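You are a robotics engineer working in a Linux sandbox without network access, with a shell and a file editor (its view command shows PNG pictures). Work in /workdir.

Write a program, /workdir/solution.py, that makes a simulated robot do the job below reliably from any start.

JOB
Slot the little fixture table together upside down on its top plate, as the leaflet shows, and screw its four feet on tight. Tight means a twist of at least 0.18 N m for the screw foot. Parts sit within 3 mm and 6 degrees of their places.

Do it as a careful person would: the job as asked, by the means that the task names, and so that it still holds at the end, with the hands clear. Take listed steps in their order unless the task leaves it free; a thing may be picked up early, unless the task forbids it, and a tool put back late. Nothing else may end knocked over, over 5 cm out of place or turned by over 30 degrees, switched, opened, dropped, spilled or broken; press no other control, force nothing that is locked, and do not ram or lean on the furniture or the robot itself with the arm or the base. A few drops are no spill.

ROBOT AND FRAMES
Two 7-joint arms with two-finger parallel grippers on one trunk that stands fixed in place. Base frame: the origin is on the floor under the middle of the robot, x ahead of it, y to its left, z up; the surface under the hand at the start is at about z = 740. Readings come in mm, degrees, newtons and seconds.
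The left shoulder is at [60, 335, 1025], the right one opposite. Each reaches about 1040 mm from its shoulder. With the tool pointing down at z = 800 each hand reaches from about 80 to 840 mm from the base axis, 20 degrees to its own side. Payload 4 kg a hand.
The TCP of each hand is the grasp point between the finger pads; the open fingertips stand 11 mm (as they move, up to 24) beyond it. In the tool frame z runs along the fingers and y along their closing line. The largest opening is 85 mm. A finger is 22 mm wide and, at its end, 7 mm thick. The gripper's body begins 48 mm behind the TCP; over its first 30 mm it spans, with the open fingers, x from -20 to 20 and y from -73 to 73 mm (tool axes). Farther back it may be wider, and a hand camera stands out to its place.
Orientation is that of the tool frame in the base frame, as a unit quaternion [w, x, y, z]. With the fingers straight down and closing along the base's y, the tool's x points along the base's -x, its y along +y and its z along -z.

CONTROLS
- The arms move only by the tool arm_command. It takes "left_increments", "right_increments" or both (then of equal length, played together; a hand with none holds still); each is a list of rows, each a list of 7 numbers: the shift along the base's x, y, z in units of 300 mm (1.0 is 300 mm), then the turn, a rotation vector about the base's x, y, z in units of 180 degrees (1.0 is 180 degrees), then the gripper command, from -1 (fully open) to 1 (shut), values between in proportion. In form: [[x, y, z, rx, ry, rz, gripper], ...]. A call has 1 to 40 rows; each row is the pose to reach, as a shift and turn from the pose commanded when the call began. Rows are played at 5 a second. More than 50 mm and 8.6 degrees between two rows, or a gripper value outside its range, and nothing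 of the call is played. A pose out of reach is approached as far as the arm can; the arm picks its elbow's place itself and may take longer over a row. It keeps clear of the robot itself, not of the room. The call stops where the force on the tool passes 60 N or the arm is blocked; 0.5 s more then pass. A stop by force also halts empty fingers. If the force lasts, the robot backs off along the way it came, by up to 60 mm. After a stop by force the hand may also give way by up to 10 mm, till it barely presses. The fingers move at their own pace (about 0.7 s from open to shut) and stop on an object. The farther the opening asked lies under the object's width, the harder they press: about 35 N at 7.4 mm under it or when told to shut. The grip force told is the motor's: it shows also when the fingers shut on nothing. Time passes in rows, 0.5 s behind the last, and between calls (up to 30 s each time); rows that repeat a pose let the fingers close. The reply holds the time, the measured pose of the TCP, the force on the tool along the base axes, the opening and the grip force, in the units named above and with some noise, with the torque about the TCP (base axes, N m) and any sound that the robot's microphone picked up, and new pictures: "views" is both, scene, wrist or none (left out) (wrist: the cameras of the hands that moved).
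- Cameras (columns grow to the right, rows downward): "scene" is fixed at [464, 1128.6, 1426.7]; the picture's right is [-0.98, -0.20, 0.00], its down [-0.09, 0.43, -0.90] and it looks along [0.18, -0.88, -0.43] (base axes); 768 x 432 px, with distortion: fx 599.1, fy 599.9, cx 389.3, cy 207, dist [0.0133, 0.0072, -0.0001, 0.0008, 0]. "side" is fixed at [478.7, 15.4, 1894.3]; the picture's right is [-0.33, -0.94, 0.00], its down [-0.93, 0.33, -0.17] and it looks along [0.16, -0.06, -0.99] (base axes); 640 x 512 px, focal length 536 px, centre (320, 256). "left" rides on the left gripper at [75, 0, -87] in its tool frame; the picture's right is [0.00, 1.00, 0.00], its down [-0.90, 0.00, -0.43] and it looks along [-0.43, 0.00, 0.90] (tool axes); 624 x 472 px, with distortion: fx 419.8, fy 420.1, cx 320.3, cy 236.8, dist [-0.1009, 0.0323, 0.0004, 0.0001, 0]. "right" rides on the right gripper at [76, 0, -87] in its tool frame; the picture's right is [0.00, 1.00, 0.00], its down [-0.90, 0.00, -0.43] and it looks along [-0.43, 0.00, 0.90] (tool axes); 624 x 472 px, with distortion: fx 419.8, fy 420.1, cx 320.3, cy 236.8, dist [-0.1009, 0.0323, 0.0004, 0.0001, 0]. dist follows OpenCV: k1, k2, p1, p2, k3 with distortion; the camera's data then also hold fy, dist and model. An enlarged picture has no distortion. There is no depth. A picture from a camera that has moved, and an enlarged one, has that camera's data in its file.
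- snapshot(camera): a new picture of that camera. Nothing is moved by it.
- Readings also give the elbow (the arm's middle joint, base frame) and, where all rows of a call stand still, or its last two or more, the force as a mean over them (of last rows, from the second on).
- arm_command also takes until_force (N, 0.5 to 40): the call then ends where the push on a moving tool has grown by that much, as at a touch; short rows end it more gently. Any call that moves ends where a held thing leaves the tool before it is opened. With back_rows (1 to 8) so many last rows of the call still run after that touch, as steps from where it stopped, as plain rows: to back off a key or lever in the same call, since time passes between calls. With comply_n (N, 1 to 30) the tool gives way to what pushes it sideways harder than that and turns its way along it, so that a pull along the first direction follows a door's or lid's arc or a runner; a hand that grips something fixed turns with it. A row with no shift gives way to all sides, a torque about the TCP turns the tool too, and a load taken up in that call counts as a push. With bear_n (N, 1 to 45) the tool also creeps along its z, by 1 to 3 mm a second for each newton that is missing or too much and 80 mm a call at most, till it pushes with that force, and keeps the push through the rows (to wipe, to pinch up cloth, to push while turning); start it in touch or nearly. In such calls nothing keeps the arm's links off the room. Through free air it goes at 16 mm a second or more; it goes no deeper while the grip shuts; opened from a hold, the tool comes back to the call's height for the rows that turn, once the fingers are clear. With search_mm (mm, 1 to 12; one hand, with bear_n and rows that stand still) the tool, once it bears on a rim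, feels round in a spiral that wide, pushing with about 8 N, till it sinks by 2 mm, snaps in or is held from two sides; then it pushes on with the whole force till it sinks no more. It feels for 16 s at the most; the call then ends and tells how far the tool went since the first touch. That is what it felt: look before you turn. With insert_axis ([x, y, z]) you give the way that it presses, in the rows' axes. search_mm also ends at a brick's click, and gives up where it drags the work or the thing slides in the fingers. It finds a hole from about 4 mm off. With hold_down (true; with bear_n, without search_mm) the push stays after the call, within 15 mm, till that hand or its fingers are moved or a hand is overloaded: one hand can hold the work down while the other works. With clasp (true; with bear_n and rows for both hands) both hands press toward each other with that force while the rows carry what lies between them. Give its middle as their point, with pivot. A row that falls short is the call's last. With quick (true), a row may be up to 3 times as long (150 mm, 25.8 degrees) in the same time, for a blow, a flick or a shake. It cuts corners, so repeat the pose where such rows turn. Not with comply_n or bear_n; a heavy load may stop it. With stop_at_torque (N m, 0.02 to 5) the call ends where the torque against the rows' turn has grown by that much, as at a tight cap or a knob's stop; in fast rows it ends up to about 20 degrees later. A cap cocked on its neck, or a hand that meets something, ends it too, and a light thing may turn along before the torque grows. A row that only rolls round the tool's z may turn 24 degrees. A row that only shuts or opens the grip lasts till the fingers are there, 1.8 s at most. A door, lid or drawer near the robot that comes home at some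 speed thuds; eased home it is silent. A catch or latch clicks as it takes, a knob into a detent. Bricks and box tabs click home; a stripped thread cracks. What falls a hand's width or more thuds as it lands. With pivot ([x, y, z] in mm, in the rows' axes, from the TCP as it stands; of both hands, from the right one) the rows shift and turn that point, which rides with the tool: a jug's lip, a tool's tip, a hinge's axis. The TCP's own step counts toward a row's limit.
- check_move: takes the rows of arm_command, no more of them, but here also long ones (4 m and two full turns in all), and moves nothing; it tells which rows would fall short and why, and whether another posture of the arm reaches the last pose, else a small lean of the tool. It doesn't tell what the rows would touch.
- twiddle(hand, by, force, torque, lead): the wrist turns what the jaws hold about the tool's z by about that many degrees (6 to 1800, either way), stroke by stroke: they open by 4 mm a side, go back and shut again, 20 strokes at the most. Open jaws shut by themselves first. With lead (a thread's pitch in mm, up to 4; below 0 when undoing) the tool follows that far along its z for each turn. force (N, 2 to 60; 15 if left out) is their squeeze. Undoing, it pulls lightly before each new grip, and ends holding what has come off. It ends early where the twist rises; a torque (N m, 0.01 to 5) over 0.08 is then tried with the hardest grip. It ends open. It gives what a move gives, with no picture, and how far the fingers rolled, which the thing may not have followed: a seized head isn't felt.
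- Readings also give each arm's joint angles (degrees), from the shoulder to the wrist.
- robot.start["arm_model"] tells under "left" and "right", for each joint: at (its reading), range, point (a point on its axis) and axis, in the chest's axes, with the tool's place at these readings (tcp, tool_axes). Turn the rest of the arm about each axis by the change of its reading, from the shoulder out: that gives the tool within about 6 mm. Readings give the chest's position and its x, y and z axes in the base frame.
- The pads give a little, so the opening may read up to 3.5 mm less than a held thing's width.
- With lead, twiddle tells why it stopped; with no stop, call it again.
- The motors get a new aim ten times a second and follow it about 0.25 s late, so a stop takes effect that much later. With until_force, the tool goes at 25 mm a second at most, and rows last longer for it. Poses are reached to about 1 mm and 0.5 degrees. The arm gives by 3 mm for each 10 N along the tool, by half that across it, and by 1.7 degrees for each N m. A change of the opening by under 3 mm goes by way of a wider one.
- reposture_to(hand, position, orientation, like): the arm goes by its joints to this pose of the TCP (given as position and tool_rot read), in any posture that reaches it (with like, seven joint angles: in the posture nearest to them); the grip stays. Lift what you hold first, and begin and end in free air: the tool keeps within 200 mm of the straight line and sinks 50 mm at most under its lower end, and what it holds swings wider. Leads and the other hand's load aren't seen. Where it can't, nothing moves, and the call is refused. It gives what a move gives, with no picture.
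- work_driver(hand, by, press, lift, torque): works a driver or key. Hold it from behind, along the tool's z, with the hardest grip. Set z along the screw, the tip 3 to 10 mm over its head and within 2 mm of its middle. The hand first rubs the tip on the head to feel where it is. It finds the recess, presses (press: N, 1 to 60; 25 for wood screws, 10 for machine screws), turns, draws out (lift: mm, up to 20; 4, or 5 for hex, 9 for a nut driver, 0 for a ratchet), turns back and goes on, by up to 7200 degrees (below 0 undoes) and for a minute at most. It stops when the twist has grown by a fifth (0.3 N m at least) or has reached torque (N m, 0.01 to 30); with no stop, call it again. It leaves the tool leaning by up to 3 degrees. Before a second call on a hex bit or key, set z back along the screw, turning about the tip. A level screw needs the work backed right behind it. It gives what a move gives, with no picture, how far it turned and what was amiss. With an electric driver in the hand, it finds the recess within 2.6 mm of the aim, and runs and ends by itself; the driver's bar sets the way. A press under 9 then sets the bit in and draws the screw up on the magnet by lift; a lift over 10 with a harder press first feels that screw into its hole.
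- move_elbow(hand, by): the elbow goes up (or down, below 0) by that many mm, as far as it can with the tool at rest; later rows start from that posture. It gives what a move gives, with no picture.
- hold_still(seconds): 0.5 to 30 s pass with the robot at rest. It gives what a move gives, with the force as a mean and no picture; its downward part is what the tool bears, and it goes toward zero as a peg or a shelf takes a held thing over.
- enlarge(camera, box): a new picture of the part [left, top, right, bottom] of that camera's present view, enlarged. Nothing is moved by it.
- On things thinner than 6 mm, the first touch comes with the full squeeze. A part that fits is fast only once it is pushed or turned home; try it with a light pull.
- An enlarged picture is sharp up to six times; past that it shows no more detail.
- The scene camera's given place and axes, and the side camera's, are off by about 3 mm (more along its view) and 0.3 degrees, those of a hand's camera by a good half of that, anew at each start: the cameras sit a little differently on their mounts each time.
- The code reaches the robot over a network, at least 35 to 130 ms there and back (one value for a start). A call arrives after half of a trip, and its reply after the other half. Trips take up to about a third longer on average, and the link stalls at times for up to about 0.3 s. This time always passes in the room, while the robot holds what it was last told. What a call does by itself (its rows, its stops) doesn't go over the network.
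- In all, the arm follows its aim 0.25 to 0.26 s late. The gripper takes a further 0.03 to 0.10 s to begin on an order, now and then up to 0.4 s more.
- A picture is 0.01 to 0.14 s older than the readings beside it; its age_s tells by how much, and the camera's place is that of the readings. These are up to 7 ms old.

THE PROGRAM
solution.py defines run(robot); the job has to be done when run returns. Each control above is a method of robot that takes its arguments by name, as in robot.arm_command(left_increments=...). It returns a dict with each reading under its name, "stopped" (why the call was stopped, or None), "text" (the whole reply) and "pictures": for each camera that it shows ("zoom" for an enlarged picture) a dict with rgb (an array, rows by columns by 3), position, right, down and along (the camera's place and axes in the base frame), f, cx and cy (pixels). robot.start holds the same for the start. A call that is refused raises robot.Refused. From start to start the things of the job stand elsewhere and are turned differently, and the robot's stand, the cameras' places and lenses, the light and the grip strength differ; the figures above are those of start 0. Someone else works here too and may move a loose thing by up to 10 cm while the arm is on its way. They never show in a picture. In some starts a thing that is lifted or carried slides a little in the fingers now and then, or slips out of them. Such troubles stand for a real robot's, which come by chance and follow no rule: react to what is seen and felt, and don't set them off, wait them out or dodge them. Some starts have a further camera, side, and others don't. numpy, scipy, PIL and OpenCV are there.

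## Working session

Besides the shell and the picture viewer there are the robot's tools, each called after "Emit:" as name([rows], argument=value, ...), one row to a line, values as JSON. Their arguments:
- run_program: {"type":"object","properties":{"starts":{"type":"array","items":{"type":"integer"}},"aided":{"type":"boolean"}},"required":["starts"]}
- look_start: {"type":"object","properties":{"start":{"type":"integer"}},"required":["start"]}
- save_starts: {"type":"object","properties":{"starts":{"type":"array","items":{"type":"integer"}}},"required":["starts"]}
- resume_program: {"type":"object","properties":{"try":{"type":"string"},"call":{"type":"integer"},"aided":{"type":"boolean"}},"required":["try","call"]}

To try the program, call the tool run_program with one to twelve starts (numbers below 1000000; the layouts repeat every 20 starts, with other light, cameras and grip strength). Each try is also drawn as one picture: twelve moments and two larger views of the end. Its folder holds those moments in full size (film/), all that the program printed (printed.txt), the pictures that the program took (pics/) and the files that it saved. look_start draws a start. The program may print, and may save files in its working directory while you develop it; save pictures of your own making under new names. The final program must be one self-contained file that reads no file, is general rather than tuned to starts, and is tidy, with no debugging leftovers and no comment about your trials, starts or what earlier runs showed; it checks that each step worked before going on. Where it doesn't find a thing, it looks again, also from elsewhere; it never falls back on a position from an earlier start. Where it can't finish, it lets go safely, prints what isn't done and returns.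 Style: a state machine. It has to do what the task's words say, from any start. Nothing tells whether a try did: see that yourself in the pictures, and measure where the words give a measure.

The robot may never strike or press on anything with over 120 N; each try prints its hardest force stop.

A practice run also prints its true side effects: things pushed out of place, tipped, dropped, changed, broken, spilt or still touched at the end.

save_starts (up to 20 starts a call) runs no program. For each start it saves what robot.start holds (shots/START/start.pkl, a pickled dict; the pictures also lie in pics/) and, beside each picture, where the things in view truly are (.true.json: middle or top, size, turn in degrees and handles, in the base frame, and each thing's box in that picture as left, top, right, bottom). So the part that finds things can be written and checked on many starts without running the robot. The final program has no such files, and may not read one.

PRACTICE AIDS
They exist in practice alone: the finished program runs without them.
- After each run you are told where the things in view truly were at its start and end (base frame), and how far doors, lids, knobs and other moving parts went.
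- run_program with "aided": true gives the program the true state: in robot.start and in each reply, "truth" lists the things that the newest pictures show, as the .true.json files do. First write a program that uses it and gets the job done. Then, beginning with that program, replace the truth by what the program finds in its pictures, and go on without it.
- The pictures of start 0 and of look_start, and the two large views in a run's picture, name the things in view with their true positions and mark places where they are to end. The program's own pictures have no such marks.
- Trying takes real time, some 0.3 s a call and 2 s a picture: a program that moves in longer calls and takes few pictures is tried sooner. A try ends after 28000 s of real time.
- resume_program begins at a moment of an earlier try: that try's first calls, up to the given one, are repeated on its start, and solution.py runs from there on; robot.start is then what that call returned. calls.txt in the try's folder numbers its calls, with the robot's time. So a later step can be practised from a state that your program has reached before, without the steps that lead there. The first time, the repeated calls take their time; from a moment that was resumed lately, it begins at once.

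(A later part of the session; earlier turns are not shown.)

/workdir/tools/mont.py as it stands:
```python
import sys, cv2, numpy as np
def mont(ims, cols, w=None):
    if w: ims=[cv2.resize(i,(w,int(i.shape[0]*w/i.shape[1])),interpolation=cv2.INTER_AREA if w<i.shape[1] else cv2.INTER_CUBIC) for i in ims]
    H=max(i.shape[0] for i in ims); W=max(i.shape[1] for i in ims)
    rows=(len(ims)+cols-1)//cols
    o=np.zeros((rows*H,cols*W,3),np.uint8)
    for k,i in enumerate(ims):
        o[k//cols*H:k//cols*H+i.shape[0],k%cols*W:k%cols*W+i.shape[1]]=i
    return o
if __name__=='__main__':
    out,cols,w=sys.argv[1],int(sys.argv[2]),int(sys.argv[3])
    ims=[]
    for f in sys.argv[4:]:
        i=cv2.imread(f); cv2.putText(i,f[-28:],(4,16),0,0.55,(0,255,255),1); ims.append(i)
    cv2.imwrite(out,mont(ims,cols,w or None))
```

```bash
cd /workdir; cat src/55_moves.py exp/dbg.py tools/sum tools/see tools/lib.py
```

```text
# ---------------------------------------------------------------- moving and looking over the bench

TRAVEL_LEVELS = (0, 850, 890, 930, 980, 1040, 1100)
SWEEP = ((640, 520, 5), (640, 310, 5), (650, 100, 5), (840, 100, 18), (840, 310, 18), (840, 520, 18))
ROUND = ((110, 0, 330), (35, 35, 230), (-35, 12, 330), (-110, 35, 270))
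SIGHTS = np.array([turn(Z, way) @ turn(Y, lean) @ turn(Z, roll - way) for lean in (2, 12, 24, 35, 46)
                   for way in range(0, 360, 30) for roll in range(0, 360, 20)])
SIDE_SIGHTS = np.array([[turn(Z, way) @ turn(Y, lean) @ turn(Z, roll) for roll in range(0, 360, 20)]
                        for lean in (52, 60, 68) for way in range(0, 360, 12)])
EASY_JOINTS = (-15, 15, -15, 95, 5, 65, 20)


class Mover:
    """Takes the hands round the things on the bench and round each other."""

    def __init__(self, arms, bench):
        self.arms = arms
        self.bench = bench

    def obstacles(self, arm):
        return self.bench.things() + list(filter(None, [arm.other.hand, arm.other.load]))

    @staticmethod
    def clear_way(arm, goal, obstacles):
        """Stations of the lowest way to the goal that keeps off the obstacles, or None."""
        skin = arm.skin()
        ends = clearance(skin, [arm.aim, goal], obstacles)
        for margin, detour, level in itertools.product((22, 8), ([], [arm.rest]), TRAVEL_LEVELS):
            up, over = (arm.within_reach(raised(pose, max(0, level - pose[2, 3]))) for pose in (arm.aim, goal))
            stations = [up, *detour, over, goal]
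            poses = np.array([arm.within_reach(pose) for pose in arm.route(stations, 20.0)])
            away = length(poses[:, None, :3, 3] - [arm.aim[:3, 3], goal[:3, 3]])
            wanted = np.minimum((ends - 3 + 0.2 * away).min(axis=1), margin)
            bends = arm.posture(np.array([arm.aim, *poses]))[1]
            if bends.min() >= min(margin, *bends[[0, -1]] - 3) and np.all(clearance(skin, poses, obstacles) > wanted):
                return stations
        return None

    def travel(self, arm, goal, opening=None, other_stays=False):
        """Take the hand and its load to the goal; an empty other hand makes room first."""
        if opening is not None:
            arm.opening = opening
        if not (other_stays or arm.other.held):
            way = self.clear_way(arm, goal, self.bench.things()) or [goal]
            if clearance(arm.skin(), arm.route(way), [arm.other.hand], 60.0).min() < 40:
                self.park(arm.other)
        for _ in range(2):
            way = self.clear_way(arm, goal, self.obstacles(arm))
            if way is None:
                raise Setback(f"the {arm.name} hand has no clear way")
            arm.move(*map(arm.within_reach, arm.route(way, 30.0 if arm.held else 44.0)), goal)
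            miss = step_between(goal, arm.pose)
            if length(miss[:3]) < 8 and length(miss[3:]) < 4 and arm.reading("joint angles")[5] > 0:
                return
            self.unwind(arm)
        raise Setback(f"the {arm.name} hand does not get where it should")

    def unwind(self, arm):
        """Bring an arm that has run into its joints' ends back to an easy posture, high over the bench."""
        high = raised(arm.rest, 40)
        arm.lift(max(0, high[2, 3] - arm.aim[2, 3]))
        arm.rig.call("reposture_to", hand=arm.name, position=high[:3, 3].tolist(), like=list(EASY_JOINTS),
                     orientation=np.roll(Rotation.from_matrix(high[:3, :3]).as_quat(), 1).tolist())
        arm.aim = arm.pose

    def park(self, arm):
        if length(step_between(arm.aim, arm.rest)) > 10:
            self.travel(arm, arm.rest, other_stays=True)

    @staticmethod
    def best_viewpoint(arm, poses, costs, obstacles):
        """The cheapest of the poses that has room for an open hand, or None."""
        return next((poses[index] for index in cheapest(costs + arm.strain(poses), 300)
                     if clearance(hand_skin(WIDEST), poses[index], obstacles)[0] > 25), None)

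    def sweep(self, offset):
        """Pictures of the whole bench from above."""
        pictures = []
        for arm in self.arms:
            for x, y, lean in SWEEP:
                target = np.add([x, y * arm.side, BENCH_HEIGHT], offset)
                self.travel(arm, arm.within_reach(arm.sighting(target, 440, turn(Y, -lean))), WIDEST)
                pictures.append(arm.picture())
        return pictures

    def look(self, arm, target, views=ROUND):
        """Pictures of the target, from views given as (the wrist's roll, lean, distance)."""
        pictures = []
        for roll, lean, distance in views:
            poses = arm.sighting(target, distance, SIGHTS)
            costs = abs(arm.posture(poses)[2] - roll) / 10 + abs(angle_between(SIGHTS[:, :3, 2], Z) - lean) / 5
            viewpoint = self.best_viewpoint(arm, poses, costs, self.bench.things())
            if viewpoint is not None:
                self.travel(arm, viewpoint, WIDEST)
                pictures.append(arm.picture())
        return pictures

    def nearer_arm(self, point):
        return min(self.arms, key=lambda arm: length(point - arm.shoulder))

    def watch(self, worker, part, keep_out=()):
        """Bring the other hand's camera to where it sees, from the side, the part at the worker's hand."""
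        watcher, ways = worker.other, SIDE_SIGHTS[:, 0, :3, 2]
        poses = watcher.sighting(part.middle, 280, SIDE_SIGHTS)
        edges, screens = carry(part.pose, part.shape.edges[::7, 0]), [worker.hand, *self.bench.things()]
        hidden = [np.any([thing.hides(part.middle + 280 * way, edges) for thing in screens], axis=0).mean()
                  if way[1] * watcher.side > 0.2 else np.inf for way in ways]
        costs = 10 * np.array(hidden) - 8 * np.minimum(abs(ways @ worker.pose[:3, 1]), 0.65)
        costs = costs[:, None] + length(poses[..., :3, 3] - watcher.aim[:3, 3]) / 300
        viewpoint = self.best_viewpoint(watcher, poses, costs, self.obstacles(watcher) + list(keep_out))
        if viewpoint is None:
            raise Setback(f"the {part.shape.name} cannot be seen from the side")
        self.travel(watcher, viewpoint, WIDEST, other_stays=True)


# ================= development only
import pickle as _pickle, time as _time, builtins as _b, traceback as _tb, os as _os, resource as _res
np.set_printoptions(suppress=True, precision=1, linewidth=200)
_T0=_time.time(); _LOGF=open('log.txt','w'); _N=[2]; _META=open('meta.pkl','wb'); _J=[None]; _TRUTH=[None]
def print(*a):
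    _b.print(*a,file=_LOGF); _LOGF.flush()
def pp(T):
    t=angle_between(T[:3,2],Z)
    return '[%.1f %.1f %.1f y%.0f'%(*T[:3,3],heading(T))+(' t%.0f>%.0f]'%(t,np.degrees(np.arctan2(T[1,2],T[0,2]))) if t>.5 else ']')
def _dump(*a): _pickle.dump(a,_META); _META.flush()
def _wrap(owner,name):
    def deco(f):
        old=getattr(owner,name)
        def new(*a,**k): return f(old,*a,**k)
        new.__name__=name; setattr(owner,name,new)
    return deco
@_wrap(Rig,'call')
def _(old,self,control,**a):
    _N[0]+=1; s=old(self,control,**a); r=self.readings
    h=a.get('hand') or ('left' if 'left_increments' in a else 'right')
    extra=[l[:260].replace("; the commanded pose now lies on the row's line, as far along as the tool got",'').replace('the force on the tool changed by as much as was asked','touch').replace('; the commanded pose is now the measured one','') for l in r['text'].split('\n') if not l.startswith(('left_','right_','chest','t:','truth')) and 'joints allow' not in l]
    o={k:(len(v) if 'incr' in k else v) for k,v in a.items() if k not in('hand','position','orientation','like','insert_axis')}
    A=self.arms[h=='right']
    print('   #%d'%_N[0],h[0],'t%.0f'%r['t'],' '.join('%s=%s'%('n' if 'incr' in k else k[:6],v) for k,v in o.items()),np.array(r[h+'_position']),'F',np.rint(r[h+'_force']).astype(int),'Tz',r[h+'_torque'][2],'w',r[h+'_grip_width'],'J',np.rint(r[h+'_joint angles']).astype(int),'%d'%(A.posture(A.pose)[2]*A.side),*extra)
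    _dump('call',_N[0],{k:v for k,v in r.items() if k not in('pictures','text')})
    return s
@_wrap(Arm,'picture')
def _(old,self,*a,**k):
    _N[0]+=1; p=old(self,*a,**k)
    if p is None: return p
    p.n=_N[0]
    cv2.imwrite('p%d.jpg'%p.n,p.rgb[:,:,::-1],[cv2.IMWRITE_JPEG_QUALITY,96,cv2.IMWRITE_JPEG_SAMPLING_FACTOR,0x111111])
    _dump('pic',p.n,dict(arm=self.name,f=p.focal,cx=p.centre[0]+.5,cy=p.centre[1]+.5,pose=p.pose,wood=self.wood,hands=[(a.width,a.pose) for a in (self,self.other)],world=_world(),truth=_TRUTH[0]))
    print('   #%d'%p.n,self.name[0],'picture')
    return p
def _world():
    j=_J[0]; b=j.bench; t=lambda L:[(x.shape.name,x.pose) for x in L]
    return dict(plate=b.plate,filled=b.filled,fixtures=t(b.fixtures),loose=t(b.loose),loads=t([a.load for a in j.arms if a.held]))
def _state(name):
    @_wrap(Job,name)
    def _(old,self):
        _J[0]=self
        print('STATE',name,'#%d'%_N[0],'seat',self.seat,'t%.0f real%.0f cpu%.0f mem%d'%(self.rig.readings['t'],_time.time()-_T0,_time.process_time(),_res.getrusage(0).ru_maxrss/1000))
        _dump('state',_N[0],dict(name=name,world=_world(),ground=self.bench.ground if name=='choose' else None,home=self.home,slack=self.slack_foot,arms=[(a.mount,a.wood,a.opening,a.aim) for a in self.arms],spot=self.trouble_spot))
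        if _stop(self,name): raise SystemExit
        r=old(self)
        if name=='survey':
            for t in self.bench.things(): print('  thing',t.shape.name,pp(t.pose))
        if name in('choose','deliver') and self.transfer and r.__name__ in('fetch','set_down','hand_over'):
            t=self.transfer; P=self.planner.part
            print('  PLAN',P.shape.name,pp(P.pose),t.arm.name,'grasp',pp(t.grasp.pose),'c%.1f'%t.grasp.cost,'rest '+pp(t.rest) if t.rest is not None else 'MEET '+pp(t.meeting) if t.meeting is not None else 'seat')
        return r
for _n in 'survey choose deliver draw_near push_back fetch hand_over set_down slot_in release start_thread tighten recover finish'.split(): _state(_n)
_S=[]
_fit=fit
def fit(*a,**k):
    r=_fit(*a,**k); _S.append(r); return r
def _sup(): return ' '.join('%.2f'%s for _,s in _S[-6:])
@_wrap(Bench,'follow_table')
def _(old,self,*a,**k):
    _S.clear(); p=self.plate; r=old(self,*a,**k); print('  table',r,_sup(),pp(self.plate) if r else '',step_between(p,self.plate)[[0,1,5]] if p is not None else ''); return r
@_wrap(Bench,'follow_part')
def _(old,self,part,*a,**k):
    _S.clear(); p=part.pose; r=old(self,part,*a,**k); print('  part',part.shape.name,r,_sup(),step_between(p,part.pose)); return r
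@_wrap(Bench,'is_seated')
def _(old,self,n,*a,**k):
    _S.clear(); r=old(self,n,*a,**k); print('  seated',n,r,_sup(),step_between(self.plate@SEATS[n].pose,_S[-1][0]) if _S else ''); return r
@_wrap(Job,'measure_hold')
def _(old,self,arm,*a,**k):
    _S.clear(); p=arm.held.pose
    try: old(self,arm,*a,**k)
    finally: print('  hold',_sup(),step_between(p,arm.held.pose))
@_wrap(Job,'align_cameras')
def _(old,self,*a,**k):
    m=[x.mount for x in self.arms]; r=old(self,*a,**k); print('  mounts',*[np.round(step_between(p,x.mount),2).tolist() for p,x in zip(m,self.arms)],pp(self.bench.plate)); return r
def _stop(job,name): return False
def _prepare(job): pass
def run(robot):
    class Spy:
        def __getattr__(s,n): return getattr(robot,n)
        def enlarge(s,**k):
            r=robot.enlarge(**k); _TRUTH[0]=r.get('truth'); return r
    j=None
    try:
        j=Job(Spy()); _J[0]=j; _prepare(j); j.run()
    except SystemExit: pass
    except Exception: print(_tb.format_exc()); _b.print(_tb.format_exc()[-600:])
    _b.print('filled',len(j.bench.filled),'setbacks',j.setbacks,'t',j.rig.readings['t'],'real %.0f cpu %.0f'%(_time.time()-_T0,_time.process_time()))
#!/bin/bash
grep "PLAN\|Setback\|Not done\|WARN\|Error\|File\|draw_near\|push_back\|finish\|out of reach\|like" $1 | uniq | cut -c1-${2:-170}
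#!/usr/bin/env python3
"see RUN START width n n n : pictures with the model drawn on them"
exec(open('/workdir/tools/lib.py').read())
r,s,w,*ns=map(int,sys.argv[1:]); P=pics((r,s),ns)
ims=[drawn(P[n],P[n].bench.things()+P[n].bench.loads) for n in ns]
for i,n in zip(ims,ns): cv2.putText(i,str(n),(4,20),0,.7,(0,255,255),2)
show(ims,min(len(ims),max(2,1300//w)),w)
import pickle,sys,os,glob,json,time,types
W='/workdir/'
for f in sorted(glob.glob(W+'src/*.py')): exec(compile(open(f).read(),f,'exec'))
np.set_printoptions(suppress=True, precision=2, linewidth=200)
sys.path.insert(0,W+'tools')
from mont import mont
SH={s.name:s for s in (LONG_RIB,CROSS_RIB,LEG,BAR,FOOT,LONG_RACK,CROSS_RACK,LEAFLET)}
def rundir(n): return glob.glob(W+'runs/%03d_*'%n)[0] if isinstance(n,int) else W+'runs/%03d_start%d'%n if isinstance(n,tuple) else n
def meta(n):
    out=[]
    with open(rundir(n)+'/meta.pkl','rb') as f:
        while True:
            try: out.append(pickle.load(f))
            except Exception: break
    return out
def pp(T): return '[%.1f %.1f %.1f y%.1f z%s]'%(*T[:3,3],heading(T),np.round(T[:3,2],2).tolist())
def drawn(pic,things,others=(),scale=1,colour=(0,0,255)):
    im=cv2.resize(pic.rgb[:,:,::-1],None,fx=scale,fy=scale,interpolation=cv2.INTER_CUBIC)
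    for t in things:
        e=pic.edges_shown(t,[o for o in [*things,*others] if o is not t])
        for u in pic.project(carry(t.pose,e[:,0])): cv2.circle(im,tuple(np.rint((u+.5)*scale-.5).astype(int)),0 if scale==1 else 1,colour,-1)
    return im
def show(ims,cols=2,w=None): cv2.imwrite(W+'v/a.png',mont(ims,cols,w))
def bench_of(w):
    b=Bench(); t=lambda L:[Thing(SH[n],p) for n,p in L]
    b.plate,b.filled,b.fixtures,b.loose,b.loads=w['plate'],w['filled'],t(w['fixtures']),t(w['loose']),t(w['loads']); return b
def pics(n,only=None):
    "pictures; mount and wood are those of the last picture loaded of each arm"
    out={}; arms={s:types.SimpleNamespace(name=s,mount=None,wood=WOOD_RGB) for s in ('left','right')}
    arms['left'].other,arms['right'].other=arms['right'],arms['left']
    for kind,k,d in meta(n):
        if kind=='pic' and (only is None or k in only):
            a=arms[d['arm']]; (a.width,a.pose),(w,p)=d['hands']; a.other.hand=Thing(hand_shape(w),p); a.mount=inverse(a.pose)@d['pose']; a.wood=d.get('wood',WOOD_RGB)
            d['rgb']=cv2.imread(rundir(n)+'/p%d.jpg'%k)[:,:,::-1].copy()
            p=out[k]=Picture(d,a); p.n=k; p.truth=d.get('truth')
            if 'world' in d: p.bench=bench_of(d['world'])
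    return out
PAL=np.array([[80,0,80],[90,140,190],[60,160,40],[0,0,220],[0,0,0],[130,130,130],[255,255,255]],np.uint8)
def truth(start): return json.load(open(W+'shots/%d/pics/000_scene.true.json'%(start%20)))['things']
```

```bash
cd /workdir; head -c 29000 src/60_job.py
```

```text
# ---------------------------------------------------------------- the job

MOST_SETBACKS, MOST_ERRANDS, MOST_ATTEMPTS, MOST_STROKES = 25, 120, 5, 18
PITCH = 1.25
STROKE = 210.0
TIGHT = 0.28
TURNING_HAND = Shape("turning hand", [], [peg(106, -175, -78), peg(75, -92, -15)])


def hook(arm, plate):
    """The pose at which the arm's fingertips stand on the bench behind the plate's far edge."""
    for lean in range(18, 46, 2):
        pose = (plate @ shift(106, 115 * arm.side, -6) @ turn(Z, 180) @ turn(Y, lean) @ DOWN
                @ shift(HALF_PAD, 0, -finger_reach(30)))
        if np.isfinite(arm.strain(raised(pose, HOVER))):
            break
    return pose


def pull_needed(arms, plate):
    """How far the plate has to come nearer for a hand to stand upright over each of its corners."""
    tools = np.array([plate @ shift(x, y, 140) @ DOWN for x, y in CORNERS])
    far_rib = plate @ shift(LONG_RIB_X[0], 0, 70)
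    for pull in range(0, 160, 2):
        near = shift(*(-pull * plate[:3, 0]))
        corners = np.min([arm.posture(near @ tools)[0] for arm in arms], axis=0)
        leaning = [arm.posture(near @ far_rib @ turn(X, -30 * arm.side) @ DOWN)[0] for arm in arms]
        if max(*corners, *leaning) < LONGEST_STRETCH - 18:
            break
    return pull


def stroke(start, axis, degrees):
    """Rows that turn the tool from the start down a thread round the upright through the axis point."""
    return [shift(*axis) @ shift(z=-PITCH * angle / 360) @ turn(Z, -angle) @ shift(*-axis) @ start
            for angle in np.linspace(0, degrees, int(abs(degrees) / 22) + 2)]


def wound_back(arm, poses):
    """That one of the tool's poses which leaves the wrist a full stroke."""
    return np.argmin(abs(arm.posture(poses)[2] + STROKE / 2))


class Job:
    """The state machine.  Each state is a method that does its step, checks it and gives the next state."""

    def __init__(self, robot):
        self.rig = Rig(robot)
        self.arms = self.rig.arms
        self.bench = Bench()
        self.mover = Mover(self.arms, self.bench)
        self.home = None
        self.trouble_spot = None
        self.setbacks = self.errands = self.pulls = 0
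        self.planner = self.transfer = self.seat = self.slack_foot = None

    def run(self):
        state = self.survey
        while state:
            try:
                state = state()
            except Setback as setback:
                print(f"Setback: {setback}.")
                self.setbacks += 1
                state = None if state == self.finish else self.recover
        self.report()

    def report(self):
        for shape in HANDLING:
            if self.bench.open_seats(shape):
                print(f"Not done: {len(self.bench.open_seats(shape))} x {shape.name} not fitted.")
        if self.slack_foot is not None:
            print("Not done: a screw foot is not tight.")

    @property
    def carrier(self):
        return next((arm for arm in self.arms if arm.held), None)

    @property
    def pull(self):
        pull = pull_needed(self.arms, self.bench.plate)
        return pull if pull > 10 and self.pulls < MOST_ATTEMPTS and not self.bench.filled else 0

    def corridor(self):
        """The room that the table takes up, on its way nearer and while it is built."""
        return Thing(Shape("corridor", [], [block(100 + self.pull / 2, 150, -6, 110, -self.pull / 2)]),
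                     self.bench.plate)

    # ------------------------------------------------------------ looking

    def survey(self):
        """Look over the bench and find everything on it."""
        bench = self.bench
        pictures = self.mover.sweep(np.array([np.sin(self.setbacks), np.sin(2.5 * self.setbacks), 0]) * 40)
        for arm in self.arms:
            arm.wood = wood_colour([picture for picture in pictures if picture.arm is arm])
        if not bench.follow_table(pictures, guesses=[find_board(PLATE, pictures, [])]):
            raise Setback("the top plate is not to be seen")
        if self.home is None:
            bench.fixtures = list(filter(None, [find_leaflet(pictures, bench.things())]))
            pictures += self.align_cameras(pictures)
            self.home = bench.plate
        if self.trouble_spot is not None:
            pictures += self.mover.look(self.mover.nearer_arm(self.trouble_spot), self.trouble_spot)
        if all(SEATS[number].shape is LONG_RIB for number in bench.filled):
            bench.filled = frozenset(number for number in bench.filled if bench.is_seated(number, pictures))
        bench.take_stock(pictures)
        self.count_fallen_into_place()
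        return self.choose

    def align_cameras(self, earlier=()):
        """Calibrate both hands' cameras on the plate; gives the pictures taken for it."""
        bench = self.bench
        pictures = [picture for arm in self.arms for picture in self.mover.look(arm, bench.plate[:3, 3])]
        bench.plate = calibrate(self.arms, bench.plate, [*earlier, *pictures], bench.loose)
        return pictures

    def count_fallen_into_place(self):
        bench = self.bench
        for part in list(bench.loose):
            for number in bench.open_seats(part.shape) if part.shape is not FOOT else []:
                goals = turns_of(part.shape, bench.plate @ SEATS[number].pose)
                misses = length(carry(goals, part.shape.spine) - carry(part.pose, part.shape.spine))
                if misses.max(axis=1).min() < 3:
                    bench.loose.remove(part)
                    bench.filled |= {number}

    def side_pictures(self, worker, part):
        """Pictures of a part at the worker's hand from both cameras."""
        return [worker.other.picture(carry(part.pose, part.shape.corners(40))), worker.picture()]

    def measure_hold(self, arm, pictures):
        """Find how the part sits in the fingers, where it may have slid."""
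        shape, others, tool = arm.held.shape, self.bench.things(), arm.pose
        freedom = in_axes(tool, [5, 0.3, 5, 0.1, 0.1 if shape is FOOT else 5, 0.3])
        swing = min(12.0, 600 / length(shape.high))
        best = fit(shape, arm.load.pose, pictures, others, freedom)
        for span in (7, 18, 45):
            steps = grid_of_steps(in_axes(tool, [span, 0, min(span, 12), 0, swing * span / 18, 0])[::2], (21, 11, 9))
            slid = slide_onto(shape, arm.load.pose, pictures, others, steps)
            best = max(best, fit(shape, slid, pictures, others, freedom), key=lambda each: each[1])
            if span > 10 and best[1] > SURE + 0.15:
                break
        if best[1] < SURE:
            raise Setback(f"the {shape.name} does not show in the {arm.name} hand as it should")
        arm.held.pose = inverse(tool) @ best[0]

    # ------------------------------------------------------------ deciding

    def choose(self):
        """Decide what comes next: clearing the way, bringing the plate near, or the next seat."""
        bench = self.bench
        self.errands += 1
        if self.errands > MOST_ERRANDS:
            return self.finish
        if self.slack_foot is not None:
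            return self.tighten
        if not bench.open_seats():
            return self.push_back
        self.seat = bench.open_seats()[0]
        shape = SEATS[self.seat].shape
        parts = self.parts_in_the_way()
        if not parts and self.pull:
            return self.draw_near
        parts = parts or [part for part in bench.loose if part.shape is shape]
        if not parts:
            raise Setback(f"no {shape.name} is to be seen")
        neighbours = [other for other in bench.loose if other.shape in (LEG, FOOT)
                      and any(0 < length(other.middle - part.middle) < 150 for part in parts)]
        if self.plan(parts, None if self.pull else shape) or self.plan(neighbours, None):
            return self.fetch
        self.trouble_spot = parts[0].middle
        raise Setback(f"no hand can take the {parts[0].shape.name}")

    def parts_in_the_way(self):
        """Loose parts where the table is to be, where the hands pull it, or leaning on other parts."""
        bench, corridor = self.bench, self.corridor()
        hooks = [hook(arm, bench.plate) for arm in self.arms]
        flat_parts = [part for part in bench.loose if part.shape not in (LEG, FOOT)]
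        return [part for part in bench.loose
                if clearance(part.shape.skin(), part.pose, [corridor], 50.0)[0] < (40 if part.shape is LEG else 10)
                or self.pull and clearance(hand_skin(30), hooks, [part]).min() < 10
                or part not in flat_parts and clearance(part.shape.skin(4.0), part.pose, flat_parts)[0] < 4]

    def plan(self, parts, due):
        """Settle on the cheapest transfer of one of the parts; those not of the due shape go aside."""
        plate, planners = self.bench.plate @ shift(-self.pull), []
        for part in parts:
            seats = [self.seat] if part.shape is due else self.bench.open_seats(part.shape)
            planners.append(Planner(self.arms, self.bench, part, [plate @ SEATS[number].pose for number in seats],
                                    self.keep_out(), part.shape is not due))
        for self.planner in sorted(planners, key=Planner.outlook):
            self.transfer = self.planner.transfer(self.planner.picking)
            if self.transfer:
                return True
        return False

    def keep_out(self):
        hooks = [Thing(hand_shape(30), hook(arm, self.bench.plate)) for arm in self.arms if self.pull]
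        return [self.corridor(), *hooks]

    def deliver(self):
        """Decide where the part in the hand goes."""
        self.transfer = self.planner.transfer(self.planner.hold_of(self.carrier))
        if self.transfer is None:
            raise Setback(f"there is no place for the {self.carrier.held.shape.name}")
        if self.transfer.rest is not None:
            return self.set_down
        if self.transfer.meeting is not None:
            return self.hand_over
        return self.start_thread if self.carrier.held.shape is FOOT else self.slot_in

    # ------------------------------------------------------------ moving the plate

    def draw_near(self):
        """Pull the plate into reach by its far edge, with both hands."""
        bench, pull = self.bench, self.pull
        self.pulls += 1
        for arm in self.arms:
            self.mover.travel(arm, raised(hook(arm, bench.plate), HOVER), 30)
            if not arm.move(raised(arm.aim, -HOVER - 8), pace=3, until_force=3):
                raise Setback("a hand does not feel the bench behind the plate")
        way = -bench.plate[:3, 0]
        moves = [shift(*(reach * way + height * Z)) for reach, height in ((0, -5), (pull + 13, -5), (pull - 3, 2))]
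        self.rig.play({arm: arm.route([move @ arm.aim for move in moves], 4.1) for arm in self.arms})
        for arm in self.arms:
            arm.lift(70)
        guesses = [bench.plate @ shift(-went) for went in np.arange(pull + 6, 0, -15)]
        middle = guesses[0][:3, 3]
        if not bench.follow_table(self.mover.look(self.mover.nearer_arm(middle), middle, ROUND[2:3]), (), guesses):
            raise Setback("the plate is not where it was pulled to")
        if not self.pull:
            self.align_cameras()
        return self.choose

    def push_back(self):
        """Push the finished table back to where its plate lay."""
        bench = self.bench
        if self.home[0, 3] - bench.plate[0, 3] < 3:
            return self.finish
        touch = (shift(LONG_RIB_X[-1] - 2, 0, 14) @ turn(Z, 180) @ turn(Y, 6) @ DOWN
                 @ shift(-HALF_PAD, 0, -finger_reach(WIDEST)))
        arm = self.mover.nearer_arm(bench.plate[:3, 3])
        ready = bench.plate @ shift(-10) @ touch
        self.mover.park(arm.other)
        self.mover.travel(arm, raised(ready, 60), WIDEST)
        if arm.move(ready, pace=5, until_force=8):
            raise Setback("the hand met something on its way down to push the table")
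        goal = self.home @ touch
        stopped = arm.move(bench.plate @ touch, goal, pace=5, until_force=40)
        for _ in range(MOST_ATTEMPTS):
            lag = step_between(arm.pose, goal) * [1, 1, 0, 0, 0, 1]
            if stopped or length(lag) < 1:
                break
            stopped = arm.move(nudged(arm.aim, 0.8 * lag), pace=3, until_force=30)
        bench.plate = nudged(self.home, step_between(goal, arm.pose) * [1, 1, 0, 0, 0, 1])
        self.home = bench.plate
        arm.move(bench.plate @ shift(-10) @ touch, pace=8)
        arm.lift(120)
        return self.finish

    # ------------------------------------------------------------ moving the parts

    def fetch(self):
        """Go to the chosen part, see that it is still there, and pick it up."""
        part, arm, grasp = self.planner.part, self.transfer.arm, self.transfer.grasp
        self.trouble_spot, expected = part.middle, part.pose
        self.mover.travel(arm, arm.within_reach(part.pose @ grasp.pose @ BACKED_OFF), grasp.opening)
        if not self.bench.follow_part(part, [arm.picture()]):
            raise Setback(f"the {part.shape.name} is no longer where it was seen")
        if length(step_between(expected, part.pose)) > 4:
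            return self.choose
        self.take(arm, part, grasp, grasp.thin)
        self.bench.loose.remove(part)
        arm.lift(45)
        return self.deliver

    @staticmethod
    def take(arm, part, grasp, feel):
        """Shut the hand on the part; with feel, as low as the ground beside it allows."""
        tool = part.pose @ grasp.pose
        arm.trim(0.5)
        stopped = arm.move(tool @ shift(z=-40), tool @ shift(z=6 * grasp.thin), pace=5, until_force=4 if feel else 9)
        if stopped and carry(inverse(tool), arm.pose[:3, 3])[2] < -4:
            raise Setback(f"the {arm.name} hand met something on its way to the {part.shape.name}")
        if stopped:
            arm.move(arm.aim @ shift(z=finger_reach(grasp.opening) - finger_reach(grasp.width)))
        arm.grip(0)
        arm.grasp = grasp
        if not -max(2.0, grasp.width / 8) < arm.width - grasp.width < (3 if grasp.square else 10):
            arm.let_go()
            raise Setback(f"the {arm.name} hand has not got hold of the {part.shape.name}")
        arm.held = Thing(part.shape, inverse(grasp.pose))
        arm.held.pose[::2, 3] = (inverse(arm.pose) @ part.pose)[::2, 3]

    def hand_over(self):
        """Pass the part to the other hand."""
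        giver, taker, grasp = self.carrier, self.carrier.other, self.transfer.second
        self.mover.travel(giver, self.transfer.meeting @ giver.grasp.pose)
        self.mover.travel(taker, self.transfer.meeting @ grasp.pose @ BACKED_OFF, grasp.opening + 10)
        self.measure_hold(giver, [taker.picture(), giver.picture()])
        self.take(taker, giver.load, grasp, False)
        giver.let_go()
        self.mover.park(giver)
        return self.deliver

    def set_down(self):
        """Leave the part at its rest on the bench."""
        arm = self.carrier
        part, tool = Thing(arm.held.shape, self.transfer.rest), self.transfer.rest @ inverse(arm.held.pose)
        self.mover.travel(arm, arm.within_reach(raised(tool, HOVER + 5)))
        arm.move(arm.within_reach(raised(tool, -HOVER)), pace=4, until_force=5)
        self.bench.loose.append(part)
        self.trouble_spot = part.middle
        arm.let_go()
        if not self.bench.follow_part(part, [arm.picture()], 16.0):
            raise Setback(f"the {part.shape.name} did not stay as it was set down")
        return self.choose

    # ------------------------------------------------------------ fitting the parts

    def line_up(self, arm, place, keep_out=()):
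        """Hold the part just over where it enters its place on the plate, going by both cameras."""
        bench, entry = self.bench, HANDLING[arm.held.shape].entry
        self.mover.travel(arm, arm.within_reach(raised(bench.plate @ place, entry + HOVER) @ inverse(arm.held.pose)))
        self.mover.watch(arm, arm.load, [Thing(shape, arm.pose) for shape in keep_out])
        for _ in range(MOST_ATTEMPTS):
            pictures = self.side_pictures(arm, arm.load)
            if not bench.follow_table(pictures, [arm.load]):
                raise Setback("the table is no longer where it was")
            self.measure_hold(arm, pictures)
            over = raised(bench.plate @ place, entry + 6)
            if length(step_between(arm.load.pose, over)[:5]) < 2:
                break
            arm.move(over @ inverse(arm.held.pose), pace=6)
            arm.trim(0.5)
        return bench.plate @ place @ inverse(arm.held.pose)

    def slot_in(self):
        """Lower the part into its seat, feeling for the way in where it catches, and let go."""
        arm, bench = self.carrier, self.bench
        shape = arm.held.shape
        entry = HANDLING[shape].entry
        place = min(turns_of(shape, SEATS[self.seat].pose), key=lambda way: (
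            arm.strain(bench.plate @ way @ arm.grasp.pose)
            + 100 * (not has_room(arm.grasp, bench.plate @ way, bench.things()))))
        for _ in range(MOST_ATTEMPTS):
            tool = self.line_up(arm, place)
            arm.move(raised(tool, entry + 3), raised(tool, -6), pace=2.5, until_force=8)
            if self.is_home(arm, place):
                return self.release
            arm.play([arm.aim] * 2, bear_n=11, search_mm=3, insert_axis=[0, 0, -1])
            if self.is_home(arm, place):
                return self.release
            arm.aim = arm.pose
            arm.lift(entry + HOVER - rise(arm.load, bench.plate @ place))
            arm.trim()
        raise Setback(f"the {shape.name} does not go into its seat")

    def is_home(self, arm, place):
        """Whether the hand's height and the pictures agree that the held part is down in its seat."""
        if rise(arm.load, self.bench.plate @ place) > 4.5:
            return False
        pictures = self.side_pictures(arm, arm.load)
        return self.bench.follow_table(pictures, [arm.load]) and self.bench.is_seated(self.seat, pictures)

    def release(self):
        """Let go of the seated part and see that it stays."""
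        arm = self.carrier
        part = arm.load
        self.trouble_spot = part.middle
        self.bench.filled |= {self.seat}
        arm.let_go()
        if not self.bench.is_seated(self.seat, self.side_pictures(arm, part)):
            self.bench.filled -= {self.seat}
            self.bench.loose.append(part)
            raise Setback(f"the {part.shape.name} did not stay in its seat")
        return self.choose

    def start_thread(self):
        """Set the foot on its stud and give it the first stroke."""
        arm, bench = self.carrier, self.bench
        entry = HANDLING[FOOT].entry
        for attempt in range(MOST_ATTEMPTS):
            places = np.array([SEATS[self.seat].pose @ turn(Z, yaw) for yaw in range(0, 360, 10)])
            place = places[wound_back(arm, bench.plate @ places @ inverse(arm.held.pose))]
            tool = self.line_up(arm, place, [TURNING_HAND])
            goal = bench.plate @ place
            arm.move(raised(tool, entry + 3), raised(tool, entry - 8), pace=2.5, until_force=5)
            if attempt:
                arm.play([arm.aim] * 2, bear_n=5, search_mm=3)
                arm.aim = arm.pose
            arm.play(stroke(raised(arm.aim, -3), goal[:3, 3], STROKE), stop_at_torque=0.15)
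            self.measure_hold(arm, self.side_pictures(arm, arm.load))
            off = step_between(goal, arm.load.pose)
            if length(off[:2]) < 3 and off[2] < entry - 2:
                bench.filled |= {self.seat}
                self.slack_foot = self.seat
                arm.let_go()
                return self.tighten
            arm.lift(HOVER)
            arm.trim()
        raise Setback("the screw foot does not take on its stud")

    def tighten(self):
        """Screw the foot down, stroke by stroke, till it is tight."""
        foot = Thing(FOOT, self.bench.plate @ SEATS[self.slack_foot].pose)
        self.trouble_spot = foot.middle
        tools = np.array([foot.pose @ shift(z=finger_reach(34) - 4) @ turn(Z, yaw) @ DOWN for yaw in range(0, 360, 10)])
        arm = min(self.arms, key=lambda each: each.strain(tools).min() + length(each.aim[:3, 3] - foot.middle) / 30)
        start = tools[wound_back(arm, tools)]
        self.mover.travel(arm, arm.within_reach(start @ BACKED_OFF), 46)
        start = start @ turn(Z, -STROKE / 2 - arm.roll)
        if arm.move(raised(start, 25), start, pace=6, until_force=9):
            raise Setback("the hand met something on its way to the screw foot")
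        self.mover.watch(arm, foot, [Thing(TURNING_HAND, start)])
        for _ in range(MOST_STROKES):
            arm.grip(0)
            if arm.width < 28:
                break
            if arm.play(stroke(start, foot.middle, STROKE), stop_at_torque=0.12) and self.pull_tight(arm):
                break
            arm.opening = 46
            turned = heading(inverse(start @ turn(Z, STROKE / 2)) @ arm.aim) + STROKE / 2
            arm.play([arm.aim] + stroke(start, foot.middle, turned)[::-1])
        tight = arm.reading("torque")[2] > TIGHT
        arm.grip(52)
        arm.lift(50)
        if not (tight and self.bench.is_seated(self.slack_foot, self.side_pictures(arm, foot))):
            raise Setback("the screw foot has not come down tight")
        self.slack_foot = None
        return self.choose

    @staticmethod
    def pull_tight(arm):
        """Turn on by small steps; tells whether the twist has reached and kept its measure."""
        firm = 0
        for _ in range(18):
            arm.play([arm.aim @ turn(Z, 0.6 if firm else 3.0)] * 3)
            firm = firm + 1 if arm.reading("torque")[2] > TIGHT else 0
            if firm == 2:
                return True
        return False

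    # ------------------------------------------------------------ setbacks and the end

    def recover(self):
        """Free the hands after a setback, then look again."""
        if self.setbacks > MOST_SETBACKS:
            return self.finish
        for arm in self.arms:
            arm.trim()
            if arm.opening == 0 and not arm.held:
                self.trouble_spot = np.r_[arm.pose[:2, 3], BENCH_HEIGHT + 20]
                arm.grip(min(arm.width + 18, WIDEST))
            if not arm.held and clearance(arm.skin(), arm.pose, self.mover.obstacles(arm))[0] < 10:
                arm.move(arm.within_reach(arm.aim @ BACKED_OFF), pace=12)
        if self.carrier:
            self.put_away()
        return self.survey

    def put_away(self):
        """Set the held part down anywhere that is free."""
        arm = self.carrier
        if clearance(arm.skin(), arm.pose, self.bench.things())[0] < 10:
            arm.lift(45)
        self.transfer = self.planner.by_the_bench(self.planner.hold_of(arm), 10 * REGRASP_COST)
        if self.transfer is None:
            raise Setback(f"there is no place for the {arm.held.shape.name}")
        self.set_down()

    def finish(self):
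        """Leave the hands empty and clear of the work."""
        if self.carrier:
            self.put_away()
        for arm in self.arms:
            self.mover.park(arm)


def run(robot):
    Job(robot).run()
```

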